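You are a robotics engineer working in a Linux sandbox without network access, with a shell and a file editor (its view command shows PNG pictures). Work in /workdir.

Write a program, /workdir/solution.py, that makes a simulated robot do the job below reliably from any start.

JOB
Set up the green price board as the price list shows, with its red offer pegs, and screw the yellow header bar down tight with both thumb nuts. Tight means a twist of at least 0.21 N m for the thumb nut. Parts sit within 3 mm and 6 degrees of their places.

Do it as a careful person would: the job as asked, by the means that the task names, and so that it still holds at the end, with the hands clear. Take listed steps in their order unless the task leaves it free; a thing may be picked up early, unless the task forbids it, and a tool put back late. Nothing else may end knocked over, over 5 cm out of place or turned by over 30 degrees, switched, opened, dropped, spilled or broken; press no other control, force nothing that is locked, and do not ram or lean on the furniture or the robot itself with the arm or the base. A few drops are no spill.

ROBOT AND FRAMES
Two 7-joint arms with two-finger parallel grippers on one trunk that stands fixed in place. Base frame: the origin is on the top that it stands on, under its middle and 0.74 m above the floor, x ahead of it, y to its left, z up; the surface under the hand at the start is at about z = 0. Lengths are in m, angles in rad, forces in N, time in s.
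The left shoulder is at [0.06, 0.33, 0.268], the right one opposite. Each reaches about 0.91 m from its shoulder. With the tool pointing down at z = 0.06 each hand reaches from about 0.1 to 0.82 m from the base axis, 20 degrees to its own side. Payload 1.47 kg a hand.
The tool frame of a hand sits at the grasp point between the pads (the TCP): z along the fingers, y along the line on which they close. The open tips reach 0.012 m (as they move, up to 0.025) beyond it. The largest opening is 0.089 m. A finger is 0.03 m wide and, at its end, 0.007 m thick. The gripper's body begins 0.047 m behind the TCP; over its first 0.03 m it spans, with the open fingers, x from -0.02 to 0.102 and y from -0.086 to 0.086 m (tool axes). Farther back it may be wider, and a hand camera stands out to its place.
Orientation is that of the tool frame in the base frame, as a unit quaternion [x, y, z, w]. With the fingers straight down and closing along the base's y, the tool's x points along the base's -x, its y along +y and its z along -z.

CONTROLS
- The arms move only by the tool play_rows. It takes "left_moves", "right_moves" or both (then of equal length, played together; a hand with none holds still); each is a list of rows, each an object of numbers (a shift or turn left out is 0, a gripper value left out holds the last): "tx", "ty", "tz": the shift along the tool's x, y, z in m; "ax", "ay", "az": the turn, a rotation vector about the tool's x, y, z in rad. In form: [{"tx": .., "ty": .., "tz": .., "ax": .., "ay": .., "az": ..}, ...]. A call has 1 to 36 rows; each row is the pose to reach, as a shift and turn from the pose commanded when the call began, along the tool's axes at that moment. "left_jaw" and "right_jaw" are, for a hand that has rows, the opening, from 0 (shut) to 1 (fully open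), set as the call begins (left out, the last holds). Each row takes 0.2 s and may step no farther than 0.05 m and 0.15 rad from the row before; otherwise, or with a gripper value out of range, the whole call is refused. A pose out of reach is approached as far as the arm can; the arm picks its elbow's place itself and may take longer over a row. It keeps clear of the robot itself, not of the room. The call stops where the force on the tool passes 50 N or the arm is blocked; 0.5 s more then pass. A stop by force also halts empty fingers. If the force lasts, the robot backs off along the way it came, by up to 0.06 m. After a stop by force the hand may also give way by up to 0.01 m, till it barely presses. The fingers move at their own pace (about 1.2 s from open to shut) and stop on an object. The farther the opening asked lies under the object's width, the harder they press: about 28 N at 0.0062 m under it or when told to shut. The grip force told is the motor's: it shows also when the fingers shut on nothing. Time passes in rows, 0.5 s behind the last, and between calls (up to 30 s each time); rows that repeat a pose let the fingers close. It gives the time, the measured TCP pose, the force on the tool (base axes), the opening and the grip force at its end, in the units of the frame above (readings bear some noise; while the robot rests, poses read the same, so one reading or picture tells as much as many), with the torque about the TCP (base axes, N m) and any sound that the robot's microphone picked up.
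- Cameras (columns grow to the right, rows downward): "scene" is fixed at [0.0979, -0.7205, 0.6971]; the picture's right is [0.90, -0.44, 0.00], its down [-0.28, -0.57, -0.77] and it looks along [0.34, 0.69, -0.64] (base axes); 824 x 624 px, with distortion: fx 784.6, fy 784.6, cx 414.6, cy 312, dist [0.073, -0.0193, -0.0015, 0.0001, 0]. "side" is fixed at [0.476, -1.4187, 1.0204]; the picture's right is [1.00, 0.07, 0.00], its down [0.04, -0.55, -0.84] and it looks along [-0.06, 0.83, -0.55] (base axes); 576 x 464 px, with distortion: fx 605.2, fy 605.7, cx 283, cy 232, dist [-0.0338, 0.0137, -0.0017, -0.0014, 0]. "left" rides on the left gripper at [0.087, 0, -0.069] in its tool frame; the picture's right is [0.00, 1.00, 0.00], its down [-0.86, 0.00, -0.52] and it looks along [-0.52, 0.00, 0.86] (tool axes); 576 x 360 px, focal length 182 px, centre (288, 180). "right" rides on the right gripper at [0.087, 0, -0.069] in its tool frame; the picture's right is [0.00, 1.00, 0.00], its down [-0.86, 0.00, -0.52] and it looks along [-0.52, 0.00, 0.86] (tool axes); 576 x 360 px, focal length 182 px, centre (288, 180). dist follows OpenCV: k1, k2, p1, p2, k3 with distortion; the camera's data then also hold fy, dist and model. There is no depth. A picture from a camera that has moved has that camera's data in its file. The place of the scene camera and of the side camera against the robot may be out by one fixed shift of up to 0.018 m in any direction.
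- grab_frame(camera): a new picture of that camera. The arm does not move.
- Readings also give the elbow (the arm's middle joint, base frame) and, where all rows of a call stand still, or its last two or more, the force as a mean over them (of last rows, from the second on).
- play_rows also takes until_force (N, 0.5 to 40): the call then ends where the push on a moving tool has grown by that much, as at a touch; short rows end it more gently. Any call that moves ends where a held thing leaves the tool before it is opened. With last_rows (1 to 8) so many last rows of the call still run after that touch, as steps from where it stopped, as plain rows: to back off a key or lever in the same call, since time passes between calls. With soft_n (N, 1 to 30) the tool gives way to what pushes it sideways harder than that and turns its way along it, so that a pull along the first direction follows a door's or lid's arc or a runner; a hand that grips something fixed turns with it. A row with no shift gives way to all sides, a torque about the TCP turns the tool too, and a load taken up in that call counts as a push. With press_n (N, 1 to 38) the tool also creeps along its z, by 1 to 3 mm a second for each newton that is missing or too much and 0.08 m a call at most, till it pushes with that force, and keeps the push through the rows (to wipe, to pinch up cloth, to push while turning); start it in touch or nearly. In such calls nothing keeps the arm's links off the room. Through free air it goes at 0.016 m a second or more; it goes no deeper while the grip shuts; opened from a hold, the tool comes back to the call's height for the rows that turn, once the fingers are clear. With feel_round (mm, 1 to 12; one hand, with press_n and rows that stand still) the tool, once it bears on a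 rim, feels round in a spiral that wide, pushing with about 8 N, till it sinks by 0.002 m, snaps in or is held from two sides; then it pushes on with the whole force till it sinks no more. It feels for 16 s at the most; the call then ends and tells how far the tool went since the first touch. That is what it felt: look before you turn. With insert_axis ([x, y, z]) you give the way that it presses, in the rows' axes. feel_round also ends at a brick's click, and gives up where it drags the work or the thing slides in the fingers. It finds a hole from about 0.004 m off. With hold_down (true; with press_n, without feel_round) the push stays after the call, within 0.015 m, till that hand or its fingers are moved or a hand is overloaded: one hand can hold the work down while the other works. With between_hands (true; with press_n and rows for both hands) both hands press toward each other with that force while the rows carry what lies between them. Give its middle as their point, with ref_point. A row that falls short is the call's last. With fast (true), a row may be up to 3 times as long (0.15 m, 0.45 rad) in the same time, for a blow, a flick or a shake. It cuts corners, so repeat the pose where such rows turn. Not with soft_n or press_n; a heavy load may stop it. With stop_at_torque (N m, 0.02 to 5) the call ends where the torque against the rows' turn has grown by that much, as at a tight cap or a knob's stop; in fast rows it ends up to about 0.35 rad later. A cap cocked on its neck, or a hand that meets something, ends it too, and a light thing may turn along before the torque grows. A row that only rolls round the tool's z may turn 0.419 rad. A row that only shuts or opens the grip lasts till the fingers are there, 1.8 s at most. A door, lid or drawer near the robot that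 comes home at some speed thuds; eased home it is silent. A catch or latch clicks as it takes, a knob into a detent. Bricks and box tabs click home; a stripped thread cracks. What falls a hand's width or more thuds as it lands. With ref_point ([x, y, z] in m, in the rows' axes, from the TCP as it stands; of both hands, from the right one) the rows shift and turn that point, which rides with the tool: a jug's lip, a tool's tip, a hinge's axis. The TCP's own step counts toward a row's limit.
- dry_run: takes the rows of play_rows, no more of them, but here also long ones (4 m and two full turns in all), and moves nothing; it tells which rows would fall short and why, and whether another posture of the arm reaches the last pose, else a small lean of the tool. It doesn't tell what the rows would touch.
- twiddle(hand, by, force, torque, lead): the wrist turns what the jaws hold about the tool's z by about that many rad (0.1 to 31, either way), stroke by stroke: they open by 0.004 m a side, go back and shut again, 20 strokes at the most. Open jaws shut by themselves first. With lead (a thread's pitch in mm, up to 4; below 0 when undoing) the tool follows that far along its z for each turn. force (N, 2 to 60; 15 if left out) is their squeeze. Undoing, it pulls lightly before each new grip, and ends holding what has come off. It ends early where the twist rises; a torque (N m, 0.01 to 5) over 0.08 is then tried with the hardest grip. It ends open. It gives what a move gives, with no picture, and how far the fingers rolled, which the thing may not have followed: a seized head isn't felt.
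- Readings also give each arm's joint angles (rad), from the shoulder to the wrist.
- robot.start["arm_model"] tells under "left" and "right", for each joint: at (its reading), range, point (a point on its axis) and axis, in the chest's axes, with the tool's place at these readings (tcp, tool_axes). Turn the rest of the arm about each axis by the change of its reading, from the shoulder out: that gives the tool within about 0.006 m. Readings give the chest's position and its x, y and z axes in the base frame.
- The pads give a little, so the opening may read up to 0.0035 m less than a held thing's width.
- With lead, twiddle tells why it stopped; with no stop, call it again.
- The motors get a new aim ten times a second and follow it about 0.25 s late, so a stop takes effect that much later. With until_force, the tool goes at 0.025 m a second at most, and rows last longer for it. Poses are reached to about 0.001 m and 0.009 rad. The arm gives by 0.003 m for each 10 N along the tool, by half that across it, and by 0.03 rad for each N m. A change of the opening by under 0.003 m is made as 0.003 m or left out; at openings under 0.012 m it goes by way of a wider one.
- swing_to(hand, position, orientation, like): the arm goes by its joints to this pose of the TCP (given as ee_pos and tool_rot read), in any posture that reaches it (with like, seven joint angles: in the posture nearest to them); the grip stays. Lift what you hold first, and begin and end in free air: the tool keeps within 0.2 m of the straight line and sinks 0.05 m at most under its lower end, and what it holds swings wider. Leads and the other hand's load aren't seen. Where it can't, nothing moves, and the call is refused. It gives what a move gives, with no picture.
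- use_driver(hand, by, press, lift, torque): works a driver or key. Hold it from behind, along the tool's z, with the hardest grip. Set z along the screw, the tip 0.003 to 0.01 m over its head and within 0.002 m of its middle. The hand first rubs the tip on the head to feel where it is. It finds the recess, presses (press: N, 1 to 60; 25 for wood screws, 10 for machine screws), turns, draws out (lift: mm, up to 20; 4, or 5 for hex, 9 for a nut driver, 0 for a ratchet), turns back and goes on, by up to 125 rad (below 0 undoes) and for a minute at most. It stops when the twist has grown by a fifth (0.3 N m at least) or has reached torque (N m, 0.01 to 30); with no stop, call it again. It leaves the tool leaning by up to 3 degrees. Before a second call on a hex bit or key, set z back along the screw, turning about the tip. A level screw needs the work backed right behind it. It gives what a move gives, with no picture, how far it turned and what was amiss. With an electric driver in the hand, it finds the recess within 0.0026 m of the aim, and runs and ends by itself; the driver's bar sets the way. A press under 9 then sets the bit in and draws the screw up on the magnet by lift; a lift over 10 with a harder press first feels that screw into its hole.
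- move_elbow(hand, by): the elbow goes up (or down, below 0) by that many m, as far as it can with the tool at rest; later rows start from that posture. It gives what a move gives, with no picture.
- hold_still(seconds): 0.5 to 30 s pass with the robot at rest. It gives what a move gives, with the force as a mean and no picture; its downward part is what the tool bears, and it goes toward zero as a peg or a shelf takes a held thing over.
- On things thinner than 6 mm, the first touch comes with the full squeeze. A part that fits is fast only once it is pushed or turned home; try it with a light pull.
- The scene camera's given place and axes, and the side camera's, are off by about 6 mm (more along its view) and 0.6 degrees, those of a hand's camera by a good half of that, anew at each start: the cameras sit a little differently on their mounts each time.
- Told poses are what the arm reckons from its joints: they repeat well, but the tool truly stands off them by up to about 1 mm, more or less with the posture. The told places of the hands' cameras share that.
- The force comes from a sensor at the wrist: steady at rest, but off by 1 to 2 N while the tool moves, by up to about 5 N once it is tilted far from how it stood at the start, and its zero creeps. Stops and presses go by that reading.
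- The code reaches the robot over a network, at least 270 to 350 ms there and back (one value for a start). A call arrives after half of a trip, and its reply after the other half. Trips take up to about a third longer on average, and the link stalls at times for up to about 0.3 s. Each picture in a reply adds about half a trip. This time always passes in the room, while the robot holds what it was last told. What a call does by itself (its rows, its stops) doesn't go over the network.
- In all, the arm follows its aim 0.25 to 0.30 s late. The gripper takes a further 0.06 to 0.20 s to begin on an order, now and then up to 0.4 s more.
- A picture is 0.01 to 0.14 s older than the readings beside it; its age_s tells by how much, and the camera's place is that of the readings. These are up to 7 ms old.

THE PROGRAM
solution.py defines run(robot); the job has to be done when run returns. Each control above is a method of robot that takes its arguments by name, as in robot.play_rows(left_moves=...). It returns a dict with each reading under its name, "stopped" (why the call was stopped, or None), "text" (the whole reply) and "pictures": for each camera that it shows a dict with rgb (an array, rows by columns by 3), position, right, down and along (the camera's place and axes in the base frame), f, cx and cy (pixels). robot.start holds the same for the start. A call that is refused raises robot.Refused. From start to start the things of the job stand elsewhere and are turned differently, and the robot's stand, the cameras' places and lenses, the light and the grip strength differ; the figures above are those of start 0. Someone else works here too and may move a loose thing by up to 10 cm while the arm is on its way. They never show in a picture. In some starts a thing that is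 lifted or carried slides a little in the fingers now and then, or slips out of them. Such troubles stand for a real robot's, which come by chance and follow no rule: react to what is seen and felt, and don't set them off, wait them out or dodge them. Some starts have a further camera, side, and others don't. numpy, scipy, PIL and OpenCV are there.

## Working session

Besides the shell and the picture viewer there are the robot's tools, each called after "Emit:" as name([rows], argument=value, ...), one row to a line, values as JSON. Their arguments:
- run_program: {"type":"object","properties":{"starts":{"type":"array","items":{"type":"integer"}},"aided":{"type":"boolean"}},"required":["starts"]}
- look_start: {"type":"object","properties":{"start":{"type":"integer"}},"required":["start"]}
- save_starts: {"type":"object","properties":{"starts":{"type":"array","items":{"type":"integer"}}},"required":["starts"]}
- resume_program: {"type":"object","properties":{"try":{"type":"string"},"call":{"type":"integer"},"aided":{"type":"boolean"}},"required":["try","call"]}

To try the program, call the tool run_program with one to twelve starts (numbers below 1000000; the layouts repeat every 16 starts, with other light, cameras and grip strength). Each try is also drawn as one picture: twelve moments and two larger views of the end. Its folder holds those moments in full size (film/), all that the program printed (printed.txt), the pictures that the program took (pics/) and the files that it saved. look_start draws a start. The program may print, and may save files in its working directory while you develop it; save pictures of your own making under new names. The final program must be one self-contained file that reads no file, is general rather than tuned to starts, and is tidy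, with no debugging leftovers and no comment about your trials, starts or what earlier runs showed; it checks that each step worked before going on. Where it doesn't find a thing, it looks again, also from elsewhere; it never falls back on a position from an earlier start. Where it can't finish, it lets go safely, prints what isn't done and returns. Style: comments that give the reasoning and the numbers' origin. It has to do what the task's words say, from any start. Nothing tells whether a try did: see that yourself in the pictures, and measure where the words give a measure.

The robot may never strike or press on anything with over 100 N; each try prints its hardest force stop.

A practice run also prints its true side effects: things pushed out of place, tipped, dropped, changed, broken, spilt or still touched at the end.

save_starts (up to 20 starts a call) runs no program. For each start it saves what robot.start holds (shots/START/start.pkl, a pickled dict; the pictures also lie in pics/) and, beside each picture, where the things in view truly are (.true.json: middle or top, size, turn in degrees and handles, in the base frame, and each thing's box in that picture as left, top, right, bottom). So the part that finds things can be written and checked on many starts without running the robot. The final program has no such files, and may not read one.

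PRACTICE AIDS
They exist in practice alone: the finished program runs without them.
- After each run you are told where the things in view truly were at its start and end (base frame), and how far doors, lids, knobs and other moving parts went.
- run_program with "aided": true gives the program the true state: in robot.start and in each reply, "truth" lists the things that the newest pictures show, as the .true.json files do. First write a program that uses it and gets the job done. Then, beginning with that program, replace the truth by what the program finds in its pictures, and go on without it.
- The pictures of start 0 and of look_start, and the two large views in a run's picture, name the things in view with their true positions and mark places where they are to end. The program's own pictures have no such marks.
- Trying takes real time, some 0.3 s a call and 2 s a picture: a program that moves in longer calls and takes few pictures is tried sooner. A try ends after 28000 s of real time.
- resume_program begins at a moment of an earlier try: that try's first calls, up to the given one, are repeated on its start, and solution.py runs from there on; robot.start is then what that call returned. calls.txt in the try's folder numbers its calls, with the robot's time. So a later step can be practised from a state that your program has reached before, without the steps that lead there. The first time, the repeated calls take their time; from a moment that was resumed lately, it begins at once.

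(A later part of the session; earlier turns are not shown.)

Emit:
run_program(starts=[64,65,68,69,70,71,74,76,78,79])

```text
start 64: the program ran to its end; ended at 2227 s after 1028 calls; force stops 0; side effects: none; picture: runs/038_start64/film.png
truly, at the start (base frame, m): price board middle [0.387, 0.027, 0.023], turned 83.0 degrees; pine name block middle [0.316, -0.145, 0.016], turned -86.0 degrees; number one block middle [0.382, 0.246, 0.016], turned -82.0 degrees; number two block middle [0.274, 0.319, 0.016], turned -67.0 degrees; number zero block middle [0.489, 0.173, 0.016], turned -80.0 degrees; offer peg middle [0.666, -0.252, 0.012], turned -72.0 degrees; softener name block middle [0.405, -0.197, 0.016], turned -96.0 degrees; number one block middle [0.232, 0.096, 0.016], turned -74.0 degrees; number seven block middle [0.173, 0.043, 0.016], turned -89.0 degrees; number five block middle [0.48, 0.272, 0.016], turned -77.0 degrees; drink mix name block middle [0.177, -0.025, 0.016], turned -119.0 degrees; number three block middle [0.327, 0.339, 0.016], turned -61.0 degrees; number four block middle [0.382, 0.196, 0.016], turned -62.0 degrees; number nine block middle [0.177, 0.23, 0.016], turned -103.0 degrees; offer peg middle [0.352, -0.216, 0.012], turned -132.0 degrees; header bar middle [0.473, -0.203, 0.006], turned -97.0 degrees
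truly, at the end (base frame, m): price board middle [0.387, 0.027, 0.023], turned 83.0 degrees; pine name block middle [0.357, -0.031, 0.027], turned 83.0 degrees; number one block middle [0.415, 0.012, 0.027], turned 83.0 degrees; number two block middle [0.368, 0.049, 0.027], turned 83.0 degrees; number zero block middle [0.371, 0.08, 0.027], turned 83.0 degrees; offer peg middle [0.479, 0.1, 0.023], turned 101.0 degrees; softener name block middle [0.409, -0.038, 0.027], turned 83.0 degrees; number one block middle [0.363, 0.018, 0.027], turned 82.0 degrees; number seven block middle [0.419, 0.042, 0.027], turned 83.0 degrees; number five block middle [0.423, 0.073, 0.027], turned 82.0 degrees; drink mix name block middle [0.46, -0.045, 0.027], turned 83.0 degrees; number three block middle [0.467, 0.005, 0.027], turned 83.0 degrees; number four block middle [0.471, 0.036, 0.027], turned 84.0 degrees; number nine block middle [0.475, 0.067, 0.027], turned 83.0 degrees; offer peg middle [0.375, 0.112, 0.023], turned 12.0 degrees; header bar middle [0.301, 0.039, 0.024], turned 83.0 degrees
Trouble: the 5 slipped out of the fingers.
Trouble: the fingers do not fit round the 2.
Trouble: the 4 slipped out of the fingers.
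Trouble: the bar slipped out of the fingers.
A thumb nut is tightened to 0.35 N m.
Trouble: the nut is not on its stud.
A thumb nut is tightened to 0.30 N m.
The board is set up and both nuts are tight.

start 65: the program ran to its end; ended at 1569 s after 761 calls; force stops 0; side effects: none; picture: runs/038_start65/film.png
truly, at the start (base frame, m): price board middle [0.348, 0.187, 0.023], turned -90.0 degrees; pine name block middle [0.333, -0.008, 0.016], turned -98.0 degrees; number one block middle [0.386, 0.398, 0.016], turned -74.0 degrees; number two block middle [0.191, 0.441, 0.016], turned -57.0 degrees; number zero block middle [0.476, 0.347, 0.016], turned -95.0 degrees; offer peg middle [0.272, -0.064, 0.012], turned 0.0 degrees; softener name block middle [0.467, 0.009, 0.016], turned -68.0 degrees; number one block middle [0.353, 0.329, 0.016], turned -68.0 degrees; number seven block middle [0.152, 0.216, 0.016], turned -74.0 degrees; number five block middle [0.48, 0.444, 0.016], turned -65.0 degrees; drink mix name block middle [0.187, 0.077, 0.016], turned -65.0 degrees; number three block middle [0.344, 0.483, 0.016], turned -88.0 degrees; number four block middle [0.416, 0.331, 0.016], turned -89.0 degrees; number nine block middle [0.175, 0.386, 0.016], turned -79.0 degrees; offer peg middle [0.165, 0.166, 0.012], turned 112.0 degrees; header bar middle [0.529, -0.145, 0.006], turned -20.0 degrees
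truly, at the end (base frame, m): price board middle [0.348, 0.187, 0.023], turned -90.0 degrees; pine name block middle [0.371, 0.249, 0.027], turned -90.0 degrees; number one block middle [0.37, 0.199, 0.027], turned -91.0 degrees; number two block middle [0.37, 0.168, 0.027], turned -90.0 degrees; number zero block middle [0.37, 0.137, 0.027], turned -90.0 degrees; offer peg middle [0.37, 0.104, 0.023], turned -31.0 degrees; softener name block middle [0.318, 0.249, 0.027], turned -91.0 degrees; number one block middle [0.318, 0.199, 0.027], turned -90.0 degrees; number seven block middle [0.318, 0.168, 0.027], turned -90.0 degrees; number five block middle [0.318, 0.137, 0.027], turned -90.0 degrees; drink mix name block middle [0.266, 0.25, 0.027], turned -90.0 degrees; number three block middle [0.266, 0.2, 0.027], turned -91.0 degrees; number four block middle [0.266, 0.168, 0.027], turned -90.0 degrees; number nine block middle [0.266, 0.138, 0.027], turned -90.0 degrees; offer peg middle [0.266, 0.104, 0.023], turned 98.0 degrees; header bar middle [0.435, 0.187, 0.024], turned -90.0 degrees
Trouble: the fingers did not close on the 3.
A thumb nut is tightened to 0.33 N m.
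A thumb nut is tightened to 0.36 N m.
The board is set up and both nuts are tight.

start 68: the program ran to its end; ended at 1388 s after 661 calls; force stops 0; side effects: none; picture: runs/038_start68/film.png
truly, at the start (base frame, m): price board middle [0.309, -0.001, 0.023], turned -89.0 degrees; pine name block middle [0.296, -0.203, 0.016], turned -98.0 degrees; number one block middle [0.368, 0.258, 0.016], turned -76.0 degrees; number two block middle [0.204, 0.331, 0.016], turned -103.0 degrees; number zero block middle [0.425, 0.145, 0.016], turned -110.0 degrees; offer peg middle [0.17, 0.091, 0.012], turned 85.0 degrees; softener name block middle [0.36, -0.148, 0.016], turned -86.0 degrees; number one block middle [0.27, 0.167, 0.016], turned -93.0 degrees; number seven block middle [0.154, 0.148, 0.016], turned -96.0 degrees; number five block middle [0.437, 0.201, 0.016], turned -116.0 degrees; drink mix name block middle [0.175, -0.175, 0.016], turned -89.0 degrees; number three block middle [0.3, 0.302, 0.016], turned -70.0 degrees; number four block middle [0.362, 0.202, 0.016], turned -93.0 degrees; number nine block middle [0.21, 0.175, 0.016], turned -108.0 degrees; offer peg middle [0.081, -0.019, 0.012], turned 33.0 degrees; header bar middle [0.434, -0.248, 0.006], turned -94.0 degrees
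truly, at the end (base frame, m): price board middle [0.31, -0.002, 0.023], turned -89.0 degrees; pine name block middle [0.331, 0.06, 0.027], turned -90.0 degrees; number one block middle [0.331, 0.01, 0.027], turned -91.0 degrees; number two block middle [0.332, -0.021, 0.027], turned -89.0 degrees; number zero block middle [0.332, -0.051, 0.027], turned -90.0 degrees; offer peg middle [0.333, -0.085, 0.023], turned 26.0 degrees; softener name block middle [0.279, 0.06, 0.027], turned -89.0 degrees; number one block middle [0.279, 0.009, 0.027], turned -90.0 degrees; number seven block middle [0.28, -0.021, 0.027], turned -91.0 degrees; number five block middle [0.28, -0.052, 0.027], turned -91.0 degrees; drink mix name block middle [0.227, 0.059, 0.027], turned -90.0 degrees; number three block middle [0.227, 0.01, 0.027], turned -89.0 degrees; number four block middle [0.228, -0.021, 0.027], turned -90.0 degrees; number nine block middle [0.228, -0.053, 0.027], turned -90.0 degrees; offer peg middle [0.229, -0.086, 0.023], turned -42.0 degrees; header bar middle [0.397, -0.001, 0.024], turned -89.0 degrees
A thumb nut is tightened to 0.32 N m.
A thumb nut is tightened to 0.30 N m.
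The board is set up and both nuts are tight.

start 69: the program ran to its end; ended at 1395 s after 644 calls; force stops 0; side effects: none; picture: runs/038_start69/film.png
truly, at the start (base frame, m): price board middle [0.396, 0.004, 0.023], turned -89.0 degrees; pine name block middle [0.315, -0.161, 0.016], turned -91.0 degrees; number one block middle [0.414, 0.251, 0.016], turned -104.0 degrees; number two block middle [0.25, 0.336, 0.016], turned -123.0 degrees; number zero block middle [0.46, 0.164, 0.016], turned -80.0 degrees; offer peg middle [0.217, -0.335, 0.012], turned 178.0 degrees; softener name block middle [0.421, -0.156, 0.016], turned -75.0 degrees; number one block middle [0.198, 0.06, 0.016], turned -87.0 degrees; number seven block middle [0.214, 0.143, 0.016], turned -106.0 degrees; number five block middle [0.505, 0.242, 0.016], turned -88.0 degrees; drink mix name block middle [0.213, -0.15, 0.016], turned -105.0 degrees; number three block middle [0.331, 0.314, 0.016], turned -111.0 degrees; number four block middle [0.329, 0.188, 0.016], turned -115.0 degrees; number nine block middle [0.229, 0.214, 0.016], turned -71.0 degrees; offer peg middle [0.144, 0.057, 0.012], turned -169.0 degrees; header bar middle [0.337, -0.241, 0.006], turned -179.0 degrees
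truly, at the end (base frame, m): price board middle [0.396, 0.004, 0.023], turned -90.0 degrees; pine name block middle [0.418, 0.067, 0.027], turned -90.0 degrees; number one block middle [0.366, 0.016, 0.027], turned -88.0 degrees; number two block middle [0.418, -0.015, 0.027], turned -89.0 degrees; number zero block middle [0.419, -0.046, 0.027], turned -89.0 degrees; offer peg middle [0.419, -0.078, 0.023], turned 56.0 degrees; softener name block middle [0.366, 0.066, 0.027], turned -90.0 degrees; number one block middle [0.418, 0.016, 0.027], turned -91.0 degrees; number seven block middle [0.367, -0.015, 0.027], turned -89.0 degrees; number five block middle [0.366, -0.046, 0.027], turned -90.0 degrees; drink mix name block middle [0.314, 0.066, 0.027], turned -89.0 degrees; number three block middle [0.314, 0.015, 0.027], turned -90.0 degrees; number four block middle [0.315, -0.015, 0.027], turned -90.0 degrees; number nine block middle [0.315, -0.046, 0.027], turned -91.0 degrees; offer peg middle [0.315, -0.08, 0.023], turned 162.0 degrees; header bar middle [0.484, 0.005, 0.024], turned -90.0 degrees
A thumb nut is tightened to 0.33 N m.
A thumb nut is tightened to 0.33 N m.
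The board is set up and both nuts are tight.

start 70: the program ran to its end; ended at 1390 s after 682 calls; force stops 0; side effects: none; picture: runs/038_start70/film.png
truly, at the start (base frame, m): price board middle [0.392, 0.037, 0.023], turned -87.0 degrees; pine name block middle [0.33, -0.184, 0.016], turned -105.0 degrees; number one block middle [0.408, 0.246, 0.016], turned -69.0 degrees; number two block middle [0.168, 0.255, 0.016], turned -75.0 degrees; number zero block middle [0.484, 0.186, 0.016], turned -89.0 degrees; offer peg middle [0.255, -0.262, 0.012], turned -47.0 degrees; softener name block middle [0.41, -0.127, 0.016], turned -106.0 degrees; number one block middle [0.353, 0.19, 0.016], turned -76.0 degrees; number seven block middle [0.213, 0.17, 0.016], turned -65.0 degrees; number five block middle [0.454, 0.302, 0.016], turned -78.0 degrees; drink mix name block middle [0.268, -0.126, 0.016], turned -70.0 degrees; number three block middle [0.322, 0.326, 0.016], turned -127.0 degrees; number four block middle [0.427, 0.179, 0.016], turned -117.0 degrees; number nine block middle [0.228, 0.248, 0.016], turned -76.0 degrees; offer peg middle [0.208, -0.091, 0.012], turned 72.0 degrees; header bar middle [0.537, -0.279, 0.006], turned -156.0 degrees
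truly, at the end (base frame, m): price board middle [0.393, 0.037, 0.023], turned -88.0 degrees; pine name block middle [0.412, 0.1, 0.027], turned -87.0 degrees; number one block middle [0.415, 0.05, 0.027], turned -87.0 degrees; number two block middle [0.416, 0.019, 0.027], turned -87.0 degrees; number zero block middle [0.417, -0.012, 0.027], turned -88.0 degrees; offer peg middle [0.315, -0.05, 0.023], turned -89.0 degrees; softener name block middle [0.361, 0.098, 0.027], turned -87.0 degrees; number one block middle [0.363, 0.048, 0.027], turned -88.0 degrees; number seven block middle [0.364, 0.017, 0.027], turned -88.0 degrees; number five block middle [0.365, -0.014, 0.027], turned -88.0 degrees; drink mix name block middle [0.309, 0.096, 0.027], turned -87.0 degrees; number three block middle [0.311, 0.045, 0.027], turned -88.0 degrees; number four block middle [0.312, 0.014, 0.027], turned -88.0 degrees; number nine block middle [0.313, -0.017, 0.027], turned -87.0 degrees; offer peg middle [0.419, -0.045, 0.023], turned 44.0 degrees; header bar middle [0.479, 0.04, 0.024], turned -88.0 degrees
A thumb nut is tightened to 0.32 N m.
A thumb nut is tightened to 0.31 N m.
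The board is set up and both nuts are tight.

start 71: the program ran to its end; ended at 1708 s after 799 calls; force stops 0; side effects: none; picture: runs/038_start71/film.png
truly, at the start (base frame, m): price board middle [0.398, -0.087, 0.023], turned -85.0 degrees; pine name block middle [0.325, -0.254, 0.016], turned -82.0 degrees; number one block middle [0.418, 0.136, 0.016], turned -95.0 degrees; number two block middle [0.146, 0.184, 0.016], turned -87.0 degrees; number zero block middle [0.474, 0.091, 0.016], turned -88.0 degrees; offer peg middle [0.236, -0.138, 0.012], turned -38.0 degrees; softener name block middle [0.462, -0.251, 0.016], turned -97.0 degrees; number one block middle [0.318, 0.094, 0.016], turned -82.0 degrees; number seven block middle [0.221, 0.065, 0.016], turned -124.0 degrees; number five block middle [0.469, 0.138, 0.016], turned -95.0 degrees; drink mix name block middle [0.251, -0.265, 0.016], turned -58.0 degrees; number three block middle [0.314, 0.229, 0.016], turned -104.0 degrees; number four block middle [0.371, 0.065, 0.016], turned -101.0 degrees; number nine block middle [0.178, 0.121, 0.016], turned -56.0 degrees; offer peg middle [0.327, -0.325, 0.012], turned 61.0 degrees; header bar middle [0.536, -0.402, 0.006], turned 11.0 degrees
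truly, at the end (base frame, m): price board middle [0.396, -0.087, 0.023], turned -86.0 degrees; pine name block middle [0.414, -0.024, 0.027], turned -87.0 degrees; number one block middle [0.418, -0.074, 0.027], turned -87.0 degrees; number two block middle [0.42, -0.105, 0.027], turned -86.0 degrees; number zero block middle [0.422, -0.136, 0.027], turned -86.0 degrees; offer peg middle [0.32, -0.175, 0.023], turned 176.0 degrees; softener name block middle [0.362, -0.028, 0.027], turned -86.0 degrees; number one block middle [0.366, -0.078, 0.027], turned -87.0 degrees; number seven block middle [0.368, -0.109, 0.027], turned -86.0 degrees; number five block middle [0.37, -0.139, 0.027], turned -87.0 degrees; drink mix name block middle [0.31, -0.031, 0.027], turned -86.0 degrees; number three block middle [0.314, -0.081, 0.027], turned -85.0 degrees; number four block middle [0.316, -0.112, 0.027], turned -86.0 degrees; number nine block middle [0.318, -0.143, 0.027], turned -87.0 degrees; offer peg middle [0.424, -0.168, 0.023], turned -25.0 degrees; header bar middle [0.483, -0.082, 0.024], turned -86.0 degrees
Trouble: the fingers did not close on the 3.
Trouble: the drink mix stands nowhere on the table.
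A thumb nut is tightened to 0.32 N m.
A thumb nut is tightened to 0.36 N m.
The board is set up and both nuts are tight.

start 74: the program ran to its end; ended at 1473 s after 700 calls; force stops 0; side effects: none; picture: runs/038_start74/film.png
truly, at the start (base frame, m): price board middle [0.346, -0.056, 0.023], turned -93.0 degrees; pine name block middle [0.339, -0.222, 0.016], turned -77.0 degrees; number one block middle [0.399, 0.161, 0.016], turned -92.0 degrees; number two block middle [0.19, 0.118, 0.016], turned -116.0 degrees; number zero block middle [0.465, 0.08, 0.016], turned -77.0 degrees; offer peg middle [0.612, -0.304, 0.012], turned 4.0 degrees; softener name block middle [0.403, -0.255, 0.016], turned -112.0 degrees; number one block middle [0.334, 0.087, 0.016], turned -100.0 degrees; number seven block middle [0.149, -0.034, 0.016], turned -109.0 degrees; number five block middle [0.472, 0.138, 0.016], turned -80.0 degrees; drink mix name block middle [0.252, -0.265, 0.016], turned -83.0 degrees; number three block middle [0.343, 0.232, 0.016], turned -94.0 degrees; number four block middle [0.397, 0.099, 0.016], turned -106.0 degrees; number nine block middle [0.251, 0.182, 0.016], turned -79.0 degrees; offer peg middle [0.337, -0.288, 0.012], turned 169.0 degrees; header bar middle [0.241, -0.401, 0.006], turned -163.0 degrees
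truly, at the end (base frame, m): price board middle [0.346, -0.056, 0.023], turned -92.0 degrees; pine name block middle [0.371, 0.005, 0.027], turned -92.0 degrees; number one block middle [0.369, -0.045, 0.027], turned -93.0 degrees; number two block middle [0.367, -0.076, 0.027], turned -92.0 degrees; number zero block middle [0.366, -0.107, 0.027], turned -92.0 degrees; offer peg middle [0.261, -0.135, 0.023], turned 32.0 degrees; softener name block middle [0.319, 0.007, 0.027], turned -92.0 degrees; number one block middle [0.317, -0.043, 0.027], turned -93.0 degrees; number seven block middle [0.315, -0.074, 0.027], turned -92.0 degrees; number five block middle [0.314, -0.105, 0.027], turned -92.0 degrees; drink mix name block middle [0.267, 0.009, 0.027], turned -92.0 degrees; number three block middle [0.265, -0.041, 0.027], turned -92.0 degrees; number four block middle [0.263, -0.071, 0.027], turned -92.0 degrees; number nine block middle [0.262, -0.103, 0.027], turned -92.0 degrees; offer peg middle [0.365, -0.14, 0.023], turned 137.0 degrees; header bar middle [0.433, -0.06, 0.024], turned -92.0 degrees
Trouble: the fingers did not close on the bar.
A thumb nut is tightened to 0.36 N m.
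A thumb nut is tightened to 0.36 N m.
The board is set up and both nuts are tight.

start 76: the program ran to its end; ended at 1599 s after 757 calls; force stops 0; side effects: none; picture: runs/038_start76/film.png
truly, at the start (base frame, m): price board middle [0.35, 0.02, 0.023], turned 93.0 degrees; pine name block middle [0.313, -0.151, 0.016], turned -79.0 degrees; number one block middle [0.422, 0.233, 0.016], turned -79.0 degrees; number two block middle [0.185, 0.219, 0.016], turned -94.0 degrees; number zero block middle [0.46, 0.186, 0.016], turned -100.0 degrees; offer peg middle [0.116, -0.163, 0.012], turned -165.0 degrees; softener name block middle [0.452, -0.153, 0.016], turned -71.0 degrees; number one block middle [0.344, 0.192, 0.016], turned -80.0 degrees; number seven block middle [0.211, 0.158, 0.016], turned -100.0 degrees; number five block middle [0.477, 0.269, 0.016], turned -78.0 degrees; drink mix name block middle [0.241, -0.143, 0.016], turned -99.0 degrees; number three block middle [0.275, 0.293, 0.016], turned -98.0 degrees; number four block middle [0.407, 0.155, 0.016], turned -96.0 degrees; number nine block middle [0.24, 0.226, 0.016], turned -91.0 degrees; offer peg middle [0.177, -0.267, 0.012], turned -34.0 degrees; header bar middle [0.6, -0.295, 0.006], turned -177.0 degrees
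truly, at the end (base frame, m): price board middle [0.35, 0.02, 0.023], turned 93.0 degrees; pine name block middle [0.332, -0.043, 0.027], turned 93.0 degrees; number one block middle [0.329, 0.006, 0.027], turned 93.0 degrees; number two block middle [0.328, 0.037, 0.027], turned 93.0 degrees; number zero block middle [0.326, 0.068, 0.027], turned 94.0 degrees; offer peg middle [0.324, 0.101, 0.023], turned 63.0 degrees; softener name block middle [0.384, -0.041, 0.027], turned 93.0 degrees; number one block middle [0.381, 0.009, 0.027], turned 92.0 degrees; number seven block middle [0.379, 0.041, 0.027], turned 93.0 degrees; number five block middle [0.378, 0.071, 0.027], turned 94.0 degrees; drink mix name block middle [0.436, -0.038, 0.027], turned 93.0 degrees; number three block middle [0.433, 0.012, 0.027], turned 93.0 degrees; number four block middle [0.431, 0.043, 0.027], turned 93.0 degrees; number nine block middle [0.429, 0.074, 0.027], turned 93.0 degrees; offer peg middle [0.428, 0.107, 0.023], turned 74.0 degrees; header bar middle [0.264, 0.015, 0.024], turned 93.0 degrees
Trouble: the 4 slipped out of the fingers.
A thumb nut is tightened to 0.32 N m.
A thumb nut is tightened to 0.35 N m.
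The board is set up and both nuts are tight.

start 78: the program ran to its end; ended at 1273 s after 588 calls; force stops 0; side effects: none; picture: runs/038_start78/film.png
truly, at the start (base frame, m): price board middle [0.391, -0.005, 0.023], turned -93.0 degrees; pine name block middle [0.338, -0.161, 0.016], turned -101.0 degrees; number one block middle [0.424, 0.24, 0.016], turned -96.0 degrees; number two block middle [0.255, 0.347, 0.016], turned -53.0 degrees; number zero block middle [0.461, 0.187, 0.016], turned -61.0 degrees; offer peg middle [0.227, -0.151, 0.012], turned 163.0 degrees; softener name block middle [0.404, -0.204, 0.016], turned -98.0 degrees; number one block middle [0.409, 0.131, 0.016], turned -100.0 degrees; number seven block middle [0.311, 0.182, 0.016], turned -112.0 degrees; number five block middle [0.484, 0.286, 0.016], turned -72.0 degrees; drink mix name block middle [0.159, -0.057, 0.016], turned -84.0 degrees; number three block middle [0.331, 0.338, 0.016], turned -96.0 degrees; number four block middle [0.366, 0.179, 0.016], turned -103.0 degrees; number nine block middle [0.197, 0.11, 0.016], turned -92.0 degrees; offer peg middle [0.105, -0.076, 0.012], turned -146.0 degrees; header bar middle [0.475, -0.247, 0.006], turned -99.0 degrees
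truly, at the end (base frame, m): price board middle [0.39, -0.005, 0.023], turned -93.0 degrees; pine name block middle [0.416, 0.055, 0.027], turned -93.0 degrees; number one block middle [0.413, 0.005, 0.027], turned -93.0 degrees; number two block middle [0.411, -0.026, 0.027], turned -93.0 degrees; number zero block middle [0.409, -0.057, 0.027], turned -93.0 degrees; offer peg middle [0.408, -0.09, 0.023], turned 131.0 degrees; softener name block middle [0.364, 0.058, 0.027], turned -93.0 degrees; number one block middle [0.361, 0.008, 0.027], turned -93.0 degrees; number seven block middle [0.359, -0.023, 0.027], turned -93.0 degrees; number five block middle [0.358, -0.054, 0.027], turned -93.0 degrees; drink mix name block middle [0.312, 0.061, 0.027], turned -93.0 degrees; number three block middle [0.309, 0.011, 0.027], turned -93.0 degrees; number four block middle [0.307, -0.02, 0.027], turned -93.0 degrees; number nine block middle [0.306, -0.051, 0.027], turned -93.0 degrees; offer peg middle [0.304, -0.084, 0.023], turned -149.0 degrees; header bar middle [0.477, -0.011, 0.024], turned -93.0 degrees
A thumb nut is tightened to 0.31 N m.
A thumb nut is tightened to 0.33 N m.
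The board is set up and both nuts are tight.

start 79: the program ran to its end; ended at 1445 s after 735 calls; force stops 0; side effects: none; picture: runs/038_start79/film.png
truly, at the start (base frame, m): price board middle [0.379, 0.025, 0.023], turned -170.0 degrees; pine name block middle [0.347, -0.147, 0.016], turned -80.0 degrees; number one block middle [0.424, 0.245, 0.016], turned -80.0 degrees; number two block middle [0.18, 0.215, 0.016], turned -93.0 degrees; number zero block middle [0.493, 0.19, 0.016], turned -103.0 degrees; offer peg middle [0.352, -0.233, 0.012], turned 84.0 degrees; softener name block middle [0.424, -0.15, 0.016], turned -115.0 degrees; number one block middle [0.324, 0.183, 0.016], turned -87.0 degrees; number seven block middle [0.157, 0.118, 0.016], turned -102.0 degrees; number five block middle [0.502, 0.242, 0.016], turned -89.0 degrees; drink mix name block middle [0.177, -0.061, 0.016], turned -83.0 degrees; number three block middle [0.343, 0.336, 0.016], turned -109.0 degrees; number four block middle [0.442, 0.186, 0.016], turned -113.0 degrees; number nine block middle [0.274, 0.27, 0.016], turned -115.0 degrees; offer peg middle [0.559, -0.307, 0.012], turned 171.0 degrees; header bar middle [0.484, -0.242, 0.006], turned -92.0 degrees
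truly, at the end (base frame, m): price board middle [0.379, 0.025, 0.023], turned -170.0 degrees; pine name block middle [0.444, 0.013, 0.027], turned -171.0 degrees; number one block middle [0.385, 0.056, 0.027], turned -171.0 degrees; number two block middle [0.364, 0.0, 0.027], turned -170.0 degrees; number zero block middle [0.333, -0.005, 0.027], turned -170.0 degrees; offer peg middle [0.283, 0.092, 0.023], turned -117.0 degrees; softener name block middle [0.435, 0.064, 0.027], turned -170.0 degrees; number one block middle [0.394, 0.005, 0.027], turned -171.0 degrees; number seven block middle [0.355, 0.051, 0.027], turned -171.0 degrees; number five block middle [0.324, 0.046, 0.027], turned -171.0 degrees; drink mix name block middle [0.426, 0.116, 0.027], turned -171.0 degrees; number three block middle [0.377, 0.108, 0.027], turned -171.0 degrees; number four block middle [0.346, 0.103, 0.027], turned -171.0 degrees; number nine block middle [0.316, 0.097, 0.027], turned -170.0 degrees; offer peg middle [0.301, -0.011, 0.023], turned -1.0 degrees; header bar middle [0.393, -0.06, 0.024], turned -170.0 degrees
A thumb nut is tightened to 0.31 N m.
Trouble: the fingers did not close on the nut.
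A thumb nut is tightened to 0.28 N m.
The board is set up and both nuts are tight.
```

```bash
cd /workdir; for s in 64 79; do echo == $s; grep -v -E "no route|crowded|dry run|TWIST|twist|stroke " runs/038_start$s/log.txt | sed -n '/^plan nut/,$p' | grep -v "  check [^n]" | cut -c1-210; done; for s in 65 71 74; do echo == $s; grep -v -E "no route|crowded|dry run|TWIST|twist|stroke " runs/038_start$s/log.txt | grep -B4 -A4 TROUBLE | cut -c1-200; done; grep -c UNTWIST runs/038_*/log.txt; tail -qn1 runs/038_*/log.txt
```

```text
== 64
plan nut left [288.1, -299.8, -0.0, 0.0] grip [0.0, 0.0, 29.9, 90.0] -1.00 to [-80.0, 87.0, 37.5, -90.0] 1.4 t 1454.3 
#102  close look True [-0.8, 1.3, 0.0, -0.0]
  grip 0.0273 [0.0, -0.2, 0.3, -0.1]
#103  board [3.0, 1.8, 0.0, 0.2] 0.94 132 ['0.98']
  in hand [-0.1  0.2  0. ] -0.0 0.89 | [ 0.   0.2 -0.1] -0.0 0.89 | [ 0.   0.2 -0.1] -0.0 0.89 |
  press [0.8, -0.2, -0.0, 0.2] [-0.4  2.7 -6.5]
#104  board [-0.2, -1.6, 0.0, 0.0] 0.94 123 ['0.99']
  grip 0.0273 [-0.1, 1.7, -0.0, 0.2]
  strokes -2.85 2.6999999999999997
  stopped stopped in row 15 (left hand): the torque grew by the amount asked; the commanded pose is now the measured one
  tight 0.3 [0.07, 0.16, 0.12, 0.12, 0.12, 0.09, 0.03, 0.11, 0.17, 0.25, 0.25, 0.28, 0.35] [292.3, -41.4, 60.7, -112.2]
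#105#106#107#108  board [-2.9, -0.2, -0.0, -0.2] 0.77 541 ['0.99', '0.97', '0.91', '0.68']
  check nut s0.72 n75 d1.9 nut 1.00
#109#110#111#112  board [0.7, 1.7, 0.0, -0.6] 0.65 566 ['0.77', '0.88', '0.83', '0.87']
plan nut right [87.3, -155.9, -0.0, -0.0] grip [2.4, 4.2, 30.3, -120.0] -0.97 to [224.0, 2.0, 0.0, -15.0] 2.4 t 1717.5 SHIFT 1.0>1.0
#113  close look True [-2.5, 2.8, -0.0, 0.0]
  grip 0.0275 [-0.0, 0.3, -0.1, 0.1]
  set down [0.6, -0.1, -0.4, 0.1]
plan nut right [224.0, 2.0, 0.0, -0.0] grip [0.0, 0.0, 29.9, -120.0] -1.00 to [80.0, 87.0, 37.5, -60.0] 1.2 t 1750.7 
#114  confirm nut 0.62 56 [224.0, 2.0, 0.0, -0.0]
  close look True [0.0, 0.0, 0.0, -0.0]
  grip 0.0279 [-0.2, -0.1, -0.3, -0.1]
#115  board [-0.3, 0.1, -0.0, -0.1] 0.87 149 ['0.92']
  in hand [-2.2  0.  -0. ] -0.0 0.56 | [-0.  -1.   5.1] -0.0 0.53 | [-0.  -1.   5.1] -0.0 0.53 |
  SLID
  press [1.0, 1.0, -2.4, -0.2] [-2.1 -0.7 -6. ]
#116  board [0.0, -0.0, 0.0, 0.1] 0.88 133 ['0.99']
  grip False [0.4, 0.3, -21.3, -0.1]
TROUBLE Trouble the nut is not on its stud [310.9, 116.9, 125.0, -127.5]
#117#118#119#120#121#122hunt nut [310.7 117.2   0. ] 6 0.56 [314.8, 108.1, 45.1, -12.8] [-1.   0.   0.3] False
#123#124#125#126#127#128hunt nut [322.3 106.4   0. ] 8 0.77 [314.9, 107.8, 44.4, -5.2] [-1.  0.  0.] False
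plan nut right [315.4, 108.4, 44.4, -5.3] grip [-9.1, 0.0, 29.6, -0.0] -0.71 to [224.0, 2.0, 0.0, 45.0] 6.5 t 1798.4 SHIFT 0.0>1.0
#129  close look True [-0.0, -0.1, -1.4, 0.0]
  grip 0.0268 [-0.3, 0.5, -0.5, 0.0]
  set down [-0.6, 0.2, 0.9, -0.4]
plan nut right [224.0, 2.0, 0.0, -0.0] grip [0.0, 0.0, 29.9, -120.0] -1.00 to [80.0, 87.0, 37.5, -60.0] 1.2 t 1944.9 
#130  close look True [1.4, 1.5, 0.0, 0.0]
  grip 0.0279 [-0.2, 0.2, -0.0, -0.3]
#131  board [0.1, -0.1, 0.0, -0.1] 0.88 149 ['0.94']
  in hand [-1.2  0.1 -0. ] -0.0 0.56 | [-0.   0.2 -0.9] -0.0 0.51 | [-0.   0.2 -0.9] -0.0 0.51 |
  press [-0.5, -0.2, 0.1, 0.1] [-1.9 -0.3 -4.6]
#132  board [-0.1, 0.7, 0.0, 0.0] 0.89 173 ['0.91']
  grip 0.0279 [-0.4, 0.2, -0.3, 0.1]
  strokes -2.25 3.15
  stopped stopped in row 2 (right hand): the torque grew by the amount asked; the commanded pose is now the measured one
  tight 0.3 [0.13, 0.17, 0.18, 0.25, 0.3] [310.2, 117.4, 60.0, 20.6]
#133#134#135#136#137  board [-0.2, -0.6, -0.0, 0.1] 0.76 688 ['0.69', '0.98', '0.83', '0.84', '0.86']
  check nut s0.69 n88 d0.3 nut 1.00
  check nut s0.68 n149 d1.1 nut 1.00
#139#140#141#142  board [-0.5, -1.7, 0.0, 0.5] 0.87 702 ['0.97', '0.99', '0.96', '0.94', '0.71']
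real 1960 cpu 246
== 79
plan nut right [326.0, -280.1, -0.0, 0.0] grip [0.0, 0.0, 29.9, 180.0] -1.00 to [80.0, 87.0, 37.5, 90.0] 1.7 t 837.3 
#62  close look True [0.0, 0.2, -0.0, 0.0]
  grip 0.0276 [-0.4, 0.2, -0.1, -0.0]
#63  board [0.0, -0.8, 0.0, -0.1] 0.91 152 ['0.91']
  in hand [-1.3 -0.6  0. ] -0.0 0.75 | [-0.  -0.6 -1.4] -0.0 0.77 | [-0.  -0.6 -1.4] -0.0 0.77 |
  press [-0.5, -0.0, 1.4, 0.1] [ 1.3  2.5 -4.1]
#64  board [1.0, 0.4, 0.0, -0.1] 0.90 51 ['0.98']
  grip 0.0272 [-0.2, 0.6, 0.5, 0.0]
  strokes -2.85 2.6999999999999997
  stopped stopped in row 16 (right hand): the torque grew by the amount asked; the commanded pose is now the measured one
  not tight 0.3 [0.16, 0.16, 0.22, 0.21, 0.22, 0.19, 0.18, 0.12, 0.13, 0.09, 0.1, 0.05, 0.01, 0.0, 0.15, 0.2, 0.26, 0.2, 0.2, 0.2, 0.15, 0.14, 0.14, 0.12, 0.09, 0.04, 0.01, 0.0, 0.16, 0.24] [314.4, -74.6, 59.8,
  stopped stopped in row 3 (right hand): the torque grew by the amount asked; the commanded pose is now the measured one
  tight 0.27 [0.04, 0.09, 0.2, 0.21, 0.25, 0.19, 0.21, 0.16, 0.18, 0.11, 0.08, 0.08, 0.08, 0.05, -0.03, 0.1, 0.21, 0.31] [315.2, -74.6, 59.9, -17.6]
#65#66#67#68  board [-0.4, 0.7, 0.0, -0.1] 0.85 563 ['0.85', '0.96', '0.97', '0.99']
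  check nut s0.66 n113 d1.0 nut 1.00
plan nut right [226.2, -237.2, -0.0, -0.0] grip [4.2, 2.4, 30.3, -150.0] -0.97 to [236.0, -10.0, 0.0, 15.0] 2.4 t 1100.5 SHIFT 1.0>1.0
#69  close look True [0.0, -1.1, -0.0, -0.0]
  grip 0.0 [0.1, 0.4, 0.0, 0.1]
TROUBLE Trouble the fingers did not close on the nut [239.5, -230.4, 95.4, -150.0]
#73hunt nut [ 226.2 -238.3    0. ] 4 0.96 [251.0, -180.1, 0.0, -0.0] [0. 0. 1.] True
plan nut left [251.8, -180.4, 0.0, 0.0] grip [0.0, 0.0, 29.9, 120.0] -1.00 to [-80.0, 87.0, 37.5, -120.0] 2.4 t 1164.1 
#74  close look True [-0.1, -0.3, 0.0, -0.0]
  grip 0.0272 [-0.0, -0.1, 0.1, 0.0]
#75  board [-1.4, -1.7, -0.0, -0.0] 1.00 140 ['1.00']
  in hand [-1.1 -0.7  0. ] 0.0 0.93 | [-0.  -0.5 -1.1] 0.0 0.96 | [-0.  -0.5 -1.1] 0.0 0.96 |
  press [-0.1, -0.3, 0.0, 0.2] [-2.2 -4.5 -5.4]
#76  board [0.3, 0.0, 0.0, 0.0] 1.00 167 ['1.00']
  grip 0.0272 [-0.3, 0.1, -0.4, -0.3]
  strokes -1.95 3.15
  stopped stopped in row 20 (left hand): the torque grew by the amount asked; the commanded pose is now the measured one
  not tight 0.3 [0.17, 0.22, 0.28, 0.25, 0.21, 0.18, 0.2, 0.18, 0.15, 0.11, 0.1, 0.05, 0.05, 0.01, 0.09, 0.17, 0.25, 0.27, 0.2, 0.16, 0.16, 0.16, 0.14, 0.13, 0.1, 0.08, 0.05, 0.0, 0.14, 0.22] [473.6, -45.8, 60.
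  stopped stopped in row 3 (left hand): the torque grew by the amount asked; the commanded pose is now the measured one
  tight 0.27 [-0.02, 0.01, 0.15, 0.25, 0.28] [473.2, -46.2, 60.1, -69.5]
#77#78#79#80  board [0.7, 0.8, 0.0, -0.0] 0.96 584 ['0.99', '0.99', '1.00', '1.00']
  check nut s0.82 n114 d0.2 nut 1.00
  check nut s0.85 n48 d0.7 nut 1.00
real 1466 cpu 130
== 65
  press [-0.5, -0.6, 0.3, -0.1] [-0.5  2.1 -5.4]
plan 3 left [343.3, 483.0, 0.0, -88.0] grip [0.0, 0.0, 35.0, 180.0] -1.00 to [-12.0, -82.0, 11.0, -0.0] 2.7 t 278.5 
#23  close look True [-0.2, 0.7, 0.0, -0.1]
  grip 0.0 [0.4, -0.5, -0.0, -0.2]
TROUBLE Trouble the fingers did not close on the 3 [343.4, 483.4, 99.9, 91.8]
#24#25#26#27hunt 3 [344.  483.2   0. ] 4 0.81 [274.7, 433.0, 0.0, -82.7] [-0.  0.  1.] True
#28#29#30#31#32hunt 3 [274.7 433.    0. ] 8 0.79 [274.8, 433.1, 0.0, -82.9] [-0.  0.  1.] True
plan 3 left [275.6, 432.4, -0.0, -82.8] grip [0.0, 0.0, 35.0, -0.0] -1.00 to [-12.0, -82.0, 11.0, -0.0] 2.6 t 384.4 
#33  close look True [-0.3, -0.8, 0.0, -0.0]
== 71
  feel [-1.3, -0.2, 0.1, 0.3] [ 0.1 -1.7 -1.1]
plan 3 left [315.2, 230.7, 0.0, -103.9] grip [0.0, 0.0, 35.0, 180.0] -1.00 to [-12.0, -82.0, 11.0, -0.0] 2.3 t 276.1 
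#18  close look True [2.0, -0.6, 0.0, 1.1]
  grip 0.0 [-0.0, -0.2, 0.1, -0.3]
TROUBLE Trouble the fingers did not close on the 3 [313.8, 229.3, 100.5, 77.0]
#19#20#21#22#23hunt 3 [314.1 228.8   0. ] 5 0.86 [347.1, 280.8, 0.0, -100.2] [-0.  0.  1.] True
  confirm 1 0.64 56 [418.6, 135.3, 0.0, -96.2]
  confirm 4 0.49 73 [370.1, 64.8, 0.0, -102.3]
plan 7 left [221.5, 65.4, 0.0, -125.5] grip [0.0, 0.0, 35.0, 180.0] -1.00 to [19.0, -30.0, 11.0, -0.0] 1.9 t 341.0 
--
  grip 0.03 [-0.2, 0.0, -0.4, -0.0]
#48  board [0.9, 0.1, 0.0, -0.2] 0.87 268 ['0.87']
  in hand [-0.4 -0.4  0. ] -0.0 0.91 | [ 0.4 -0.5 -1.1] -0.1 0.91 | [ 0.4 -0.4 -1.1] -0.1 0.91 |
  press [-0.1, -0.2, 0.0, -0.1] [-2.4 -0.3 -6.3]
TROUBLE Trouble the drink mix stands nowhere on the table [420.6, -104.3, 108.4, 94.1]
#49#50#51#52hunt drink mix [398.1 -87.    0. ] 4 0.45 [270.6, -258.7, 16.2, 51.8] [ 0.2 -1.   0.2] False
hunt drink mix [598.1 -87.    0. ] 0 0.00 [598.1, -87.0, 0.0, -85.7] [-0.  0.  1.] False
#53#54#55#56hunt drink mix [498.1  86.2   0. ] 4 0.00 [498.1, 86.2, 0.0, -85.7] [-0.  0.  1.] True
#57#58#59#60#61#62hunt drink mix [298.1  86.2   0. ] 6 0.52 [250.8, -183.8, 66.0, -116.1] [ 0.6  0.3 -0.8] True
== 74
  check peg s0.92 n92 d0.4 peg 1.00
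plan bar right [242.5, -400.9, -0.0, -162.4] grip [-6.4, 0.0, 29.9, -0.0] -0.97 to [284.0, 98.0, 0.0, 180.0] 4.4 t 778.2 SHIFT 1.0>1.0
#56  close look True [0.9, 0.6, 0.0, -0.3]
  grip False [-0.7, 0.7, -9.8, -0.2]
TROUBLE Trouble the fingers did not close on the bar [257.3, -397.0, 94.5, -162.8]
#57#58#59#60hunt bar [ 241.8 -401.7    0. ] 4 0.63 [484.7, -645.1, 29.8, 112.8] [0.2 0.6 0.8] False
plan bar right [196.1, -425.0, 0.0, -162.3] grip [-5.5, 0.0, 31.5, -0.0] -0.87 to [284.0, 98.0, 0.0, 180.0] 4.7 t 853.7 SHIFT 1.0>1.0
#61  close look True [0.6, 0.1, 0.0, -0.0]
  grip 0.03 [0.4, 0.1, -0.4, -0.0]
runs/038_start64/log.txt:0
runs/038_start65/log.txt:1
runs/038_start68/log.txt:0
runs/038_start69/log.txt:0
runs/038_start70/log.txt:0
runs/038_start71/log.txt:0
runs/038_start74/log.txt:0
runs/038_start76/log.txt:0
runs/038_start78/log.txt:0
runs/038_start79/log.txt:1
real 1960 cpu 246
real 1442 cpu 160
real 1348 cpu 121
real 1308 cpu 106
real 1399 cpu 123
real 1573 cpu 169
real 1453 cpu 152
real 1475 cpu 154
real 1241 cpu 98
real 1466 cpu 130
```

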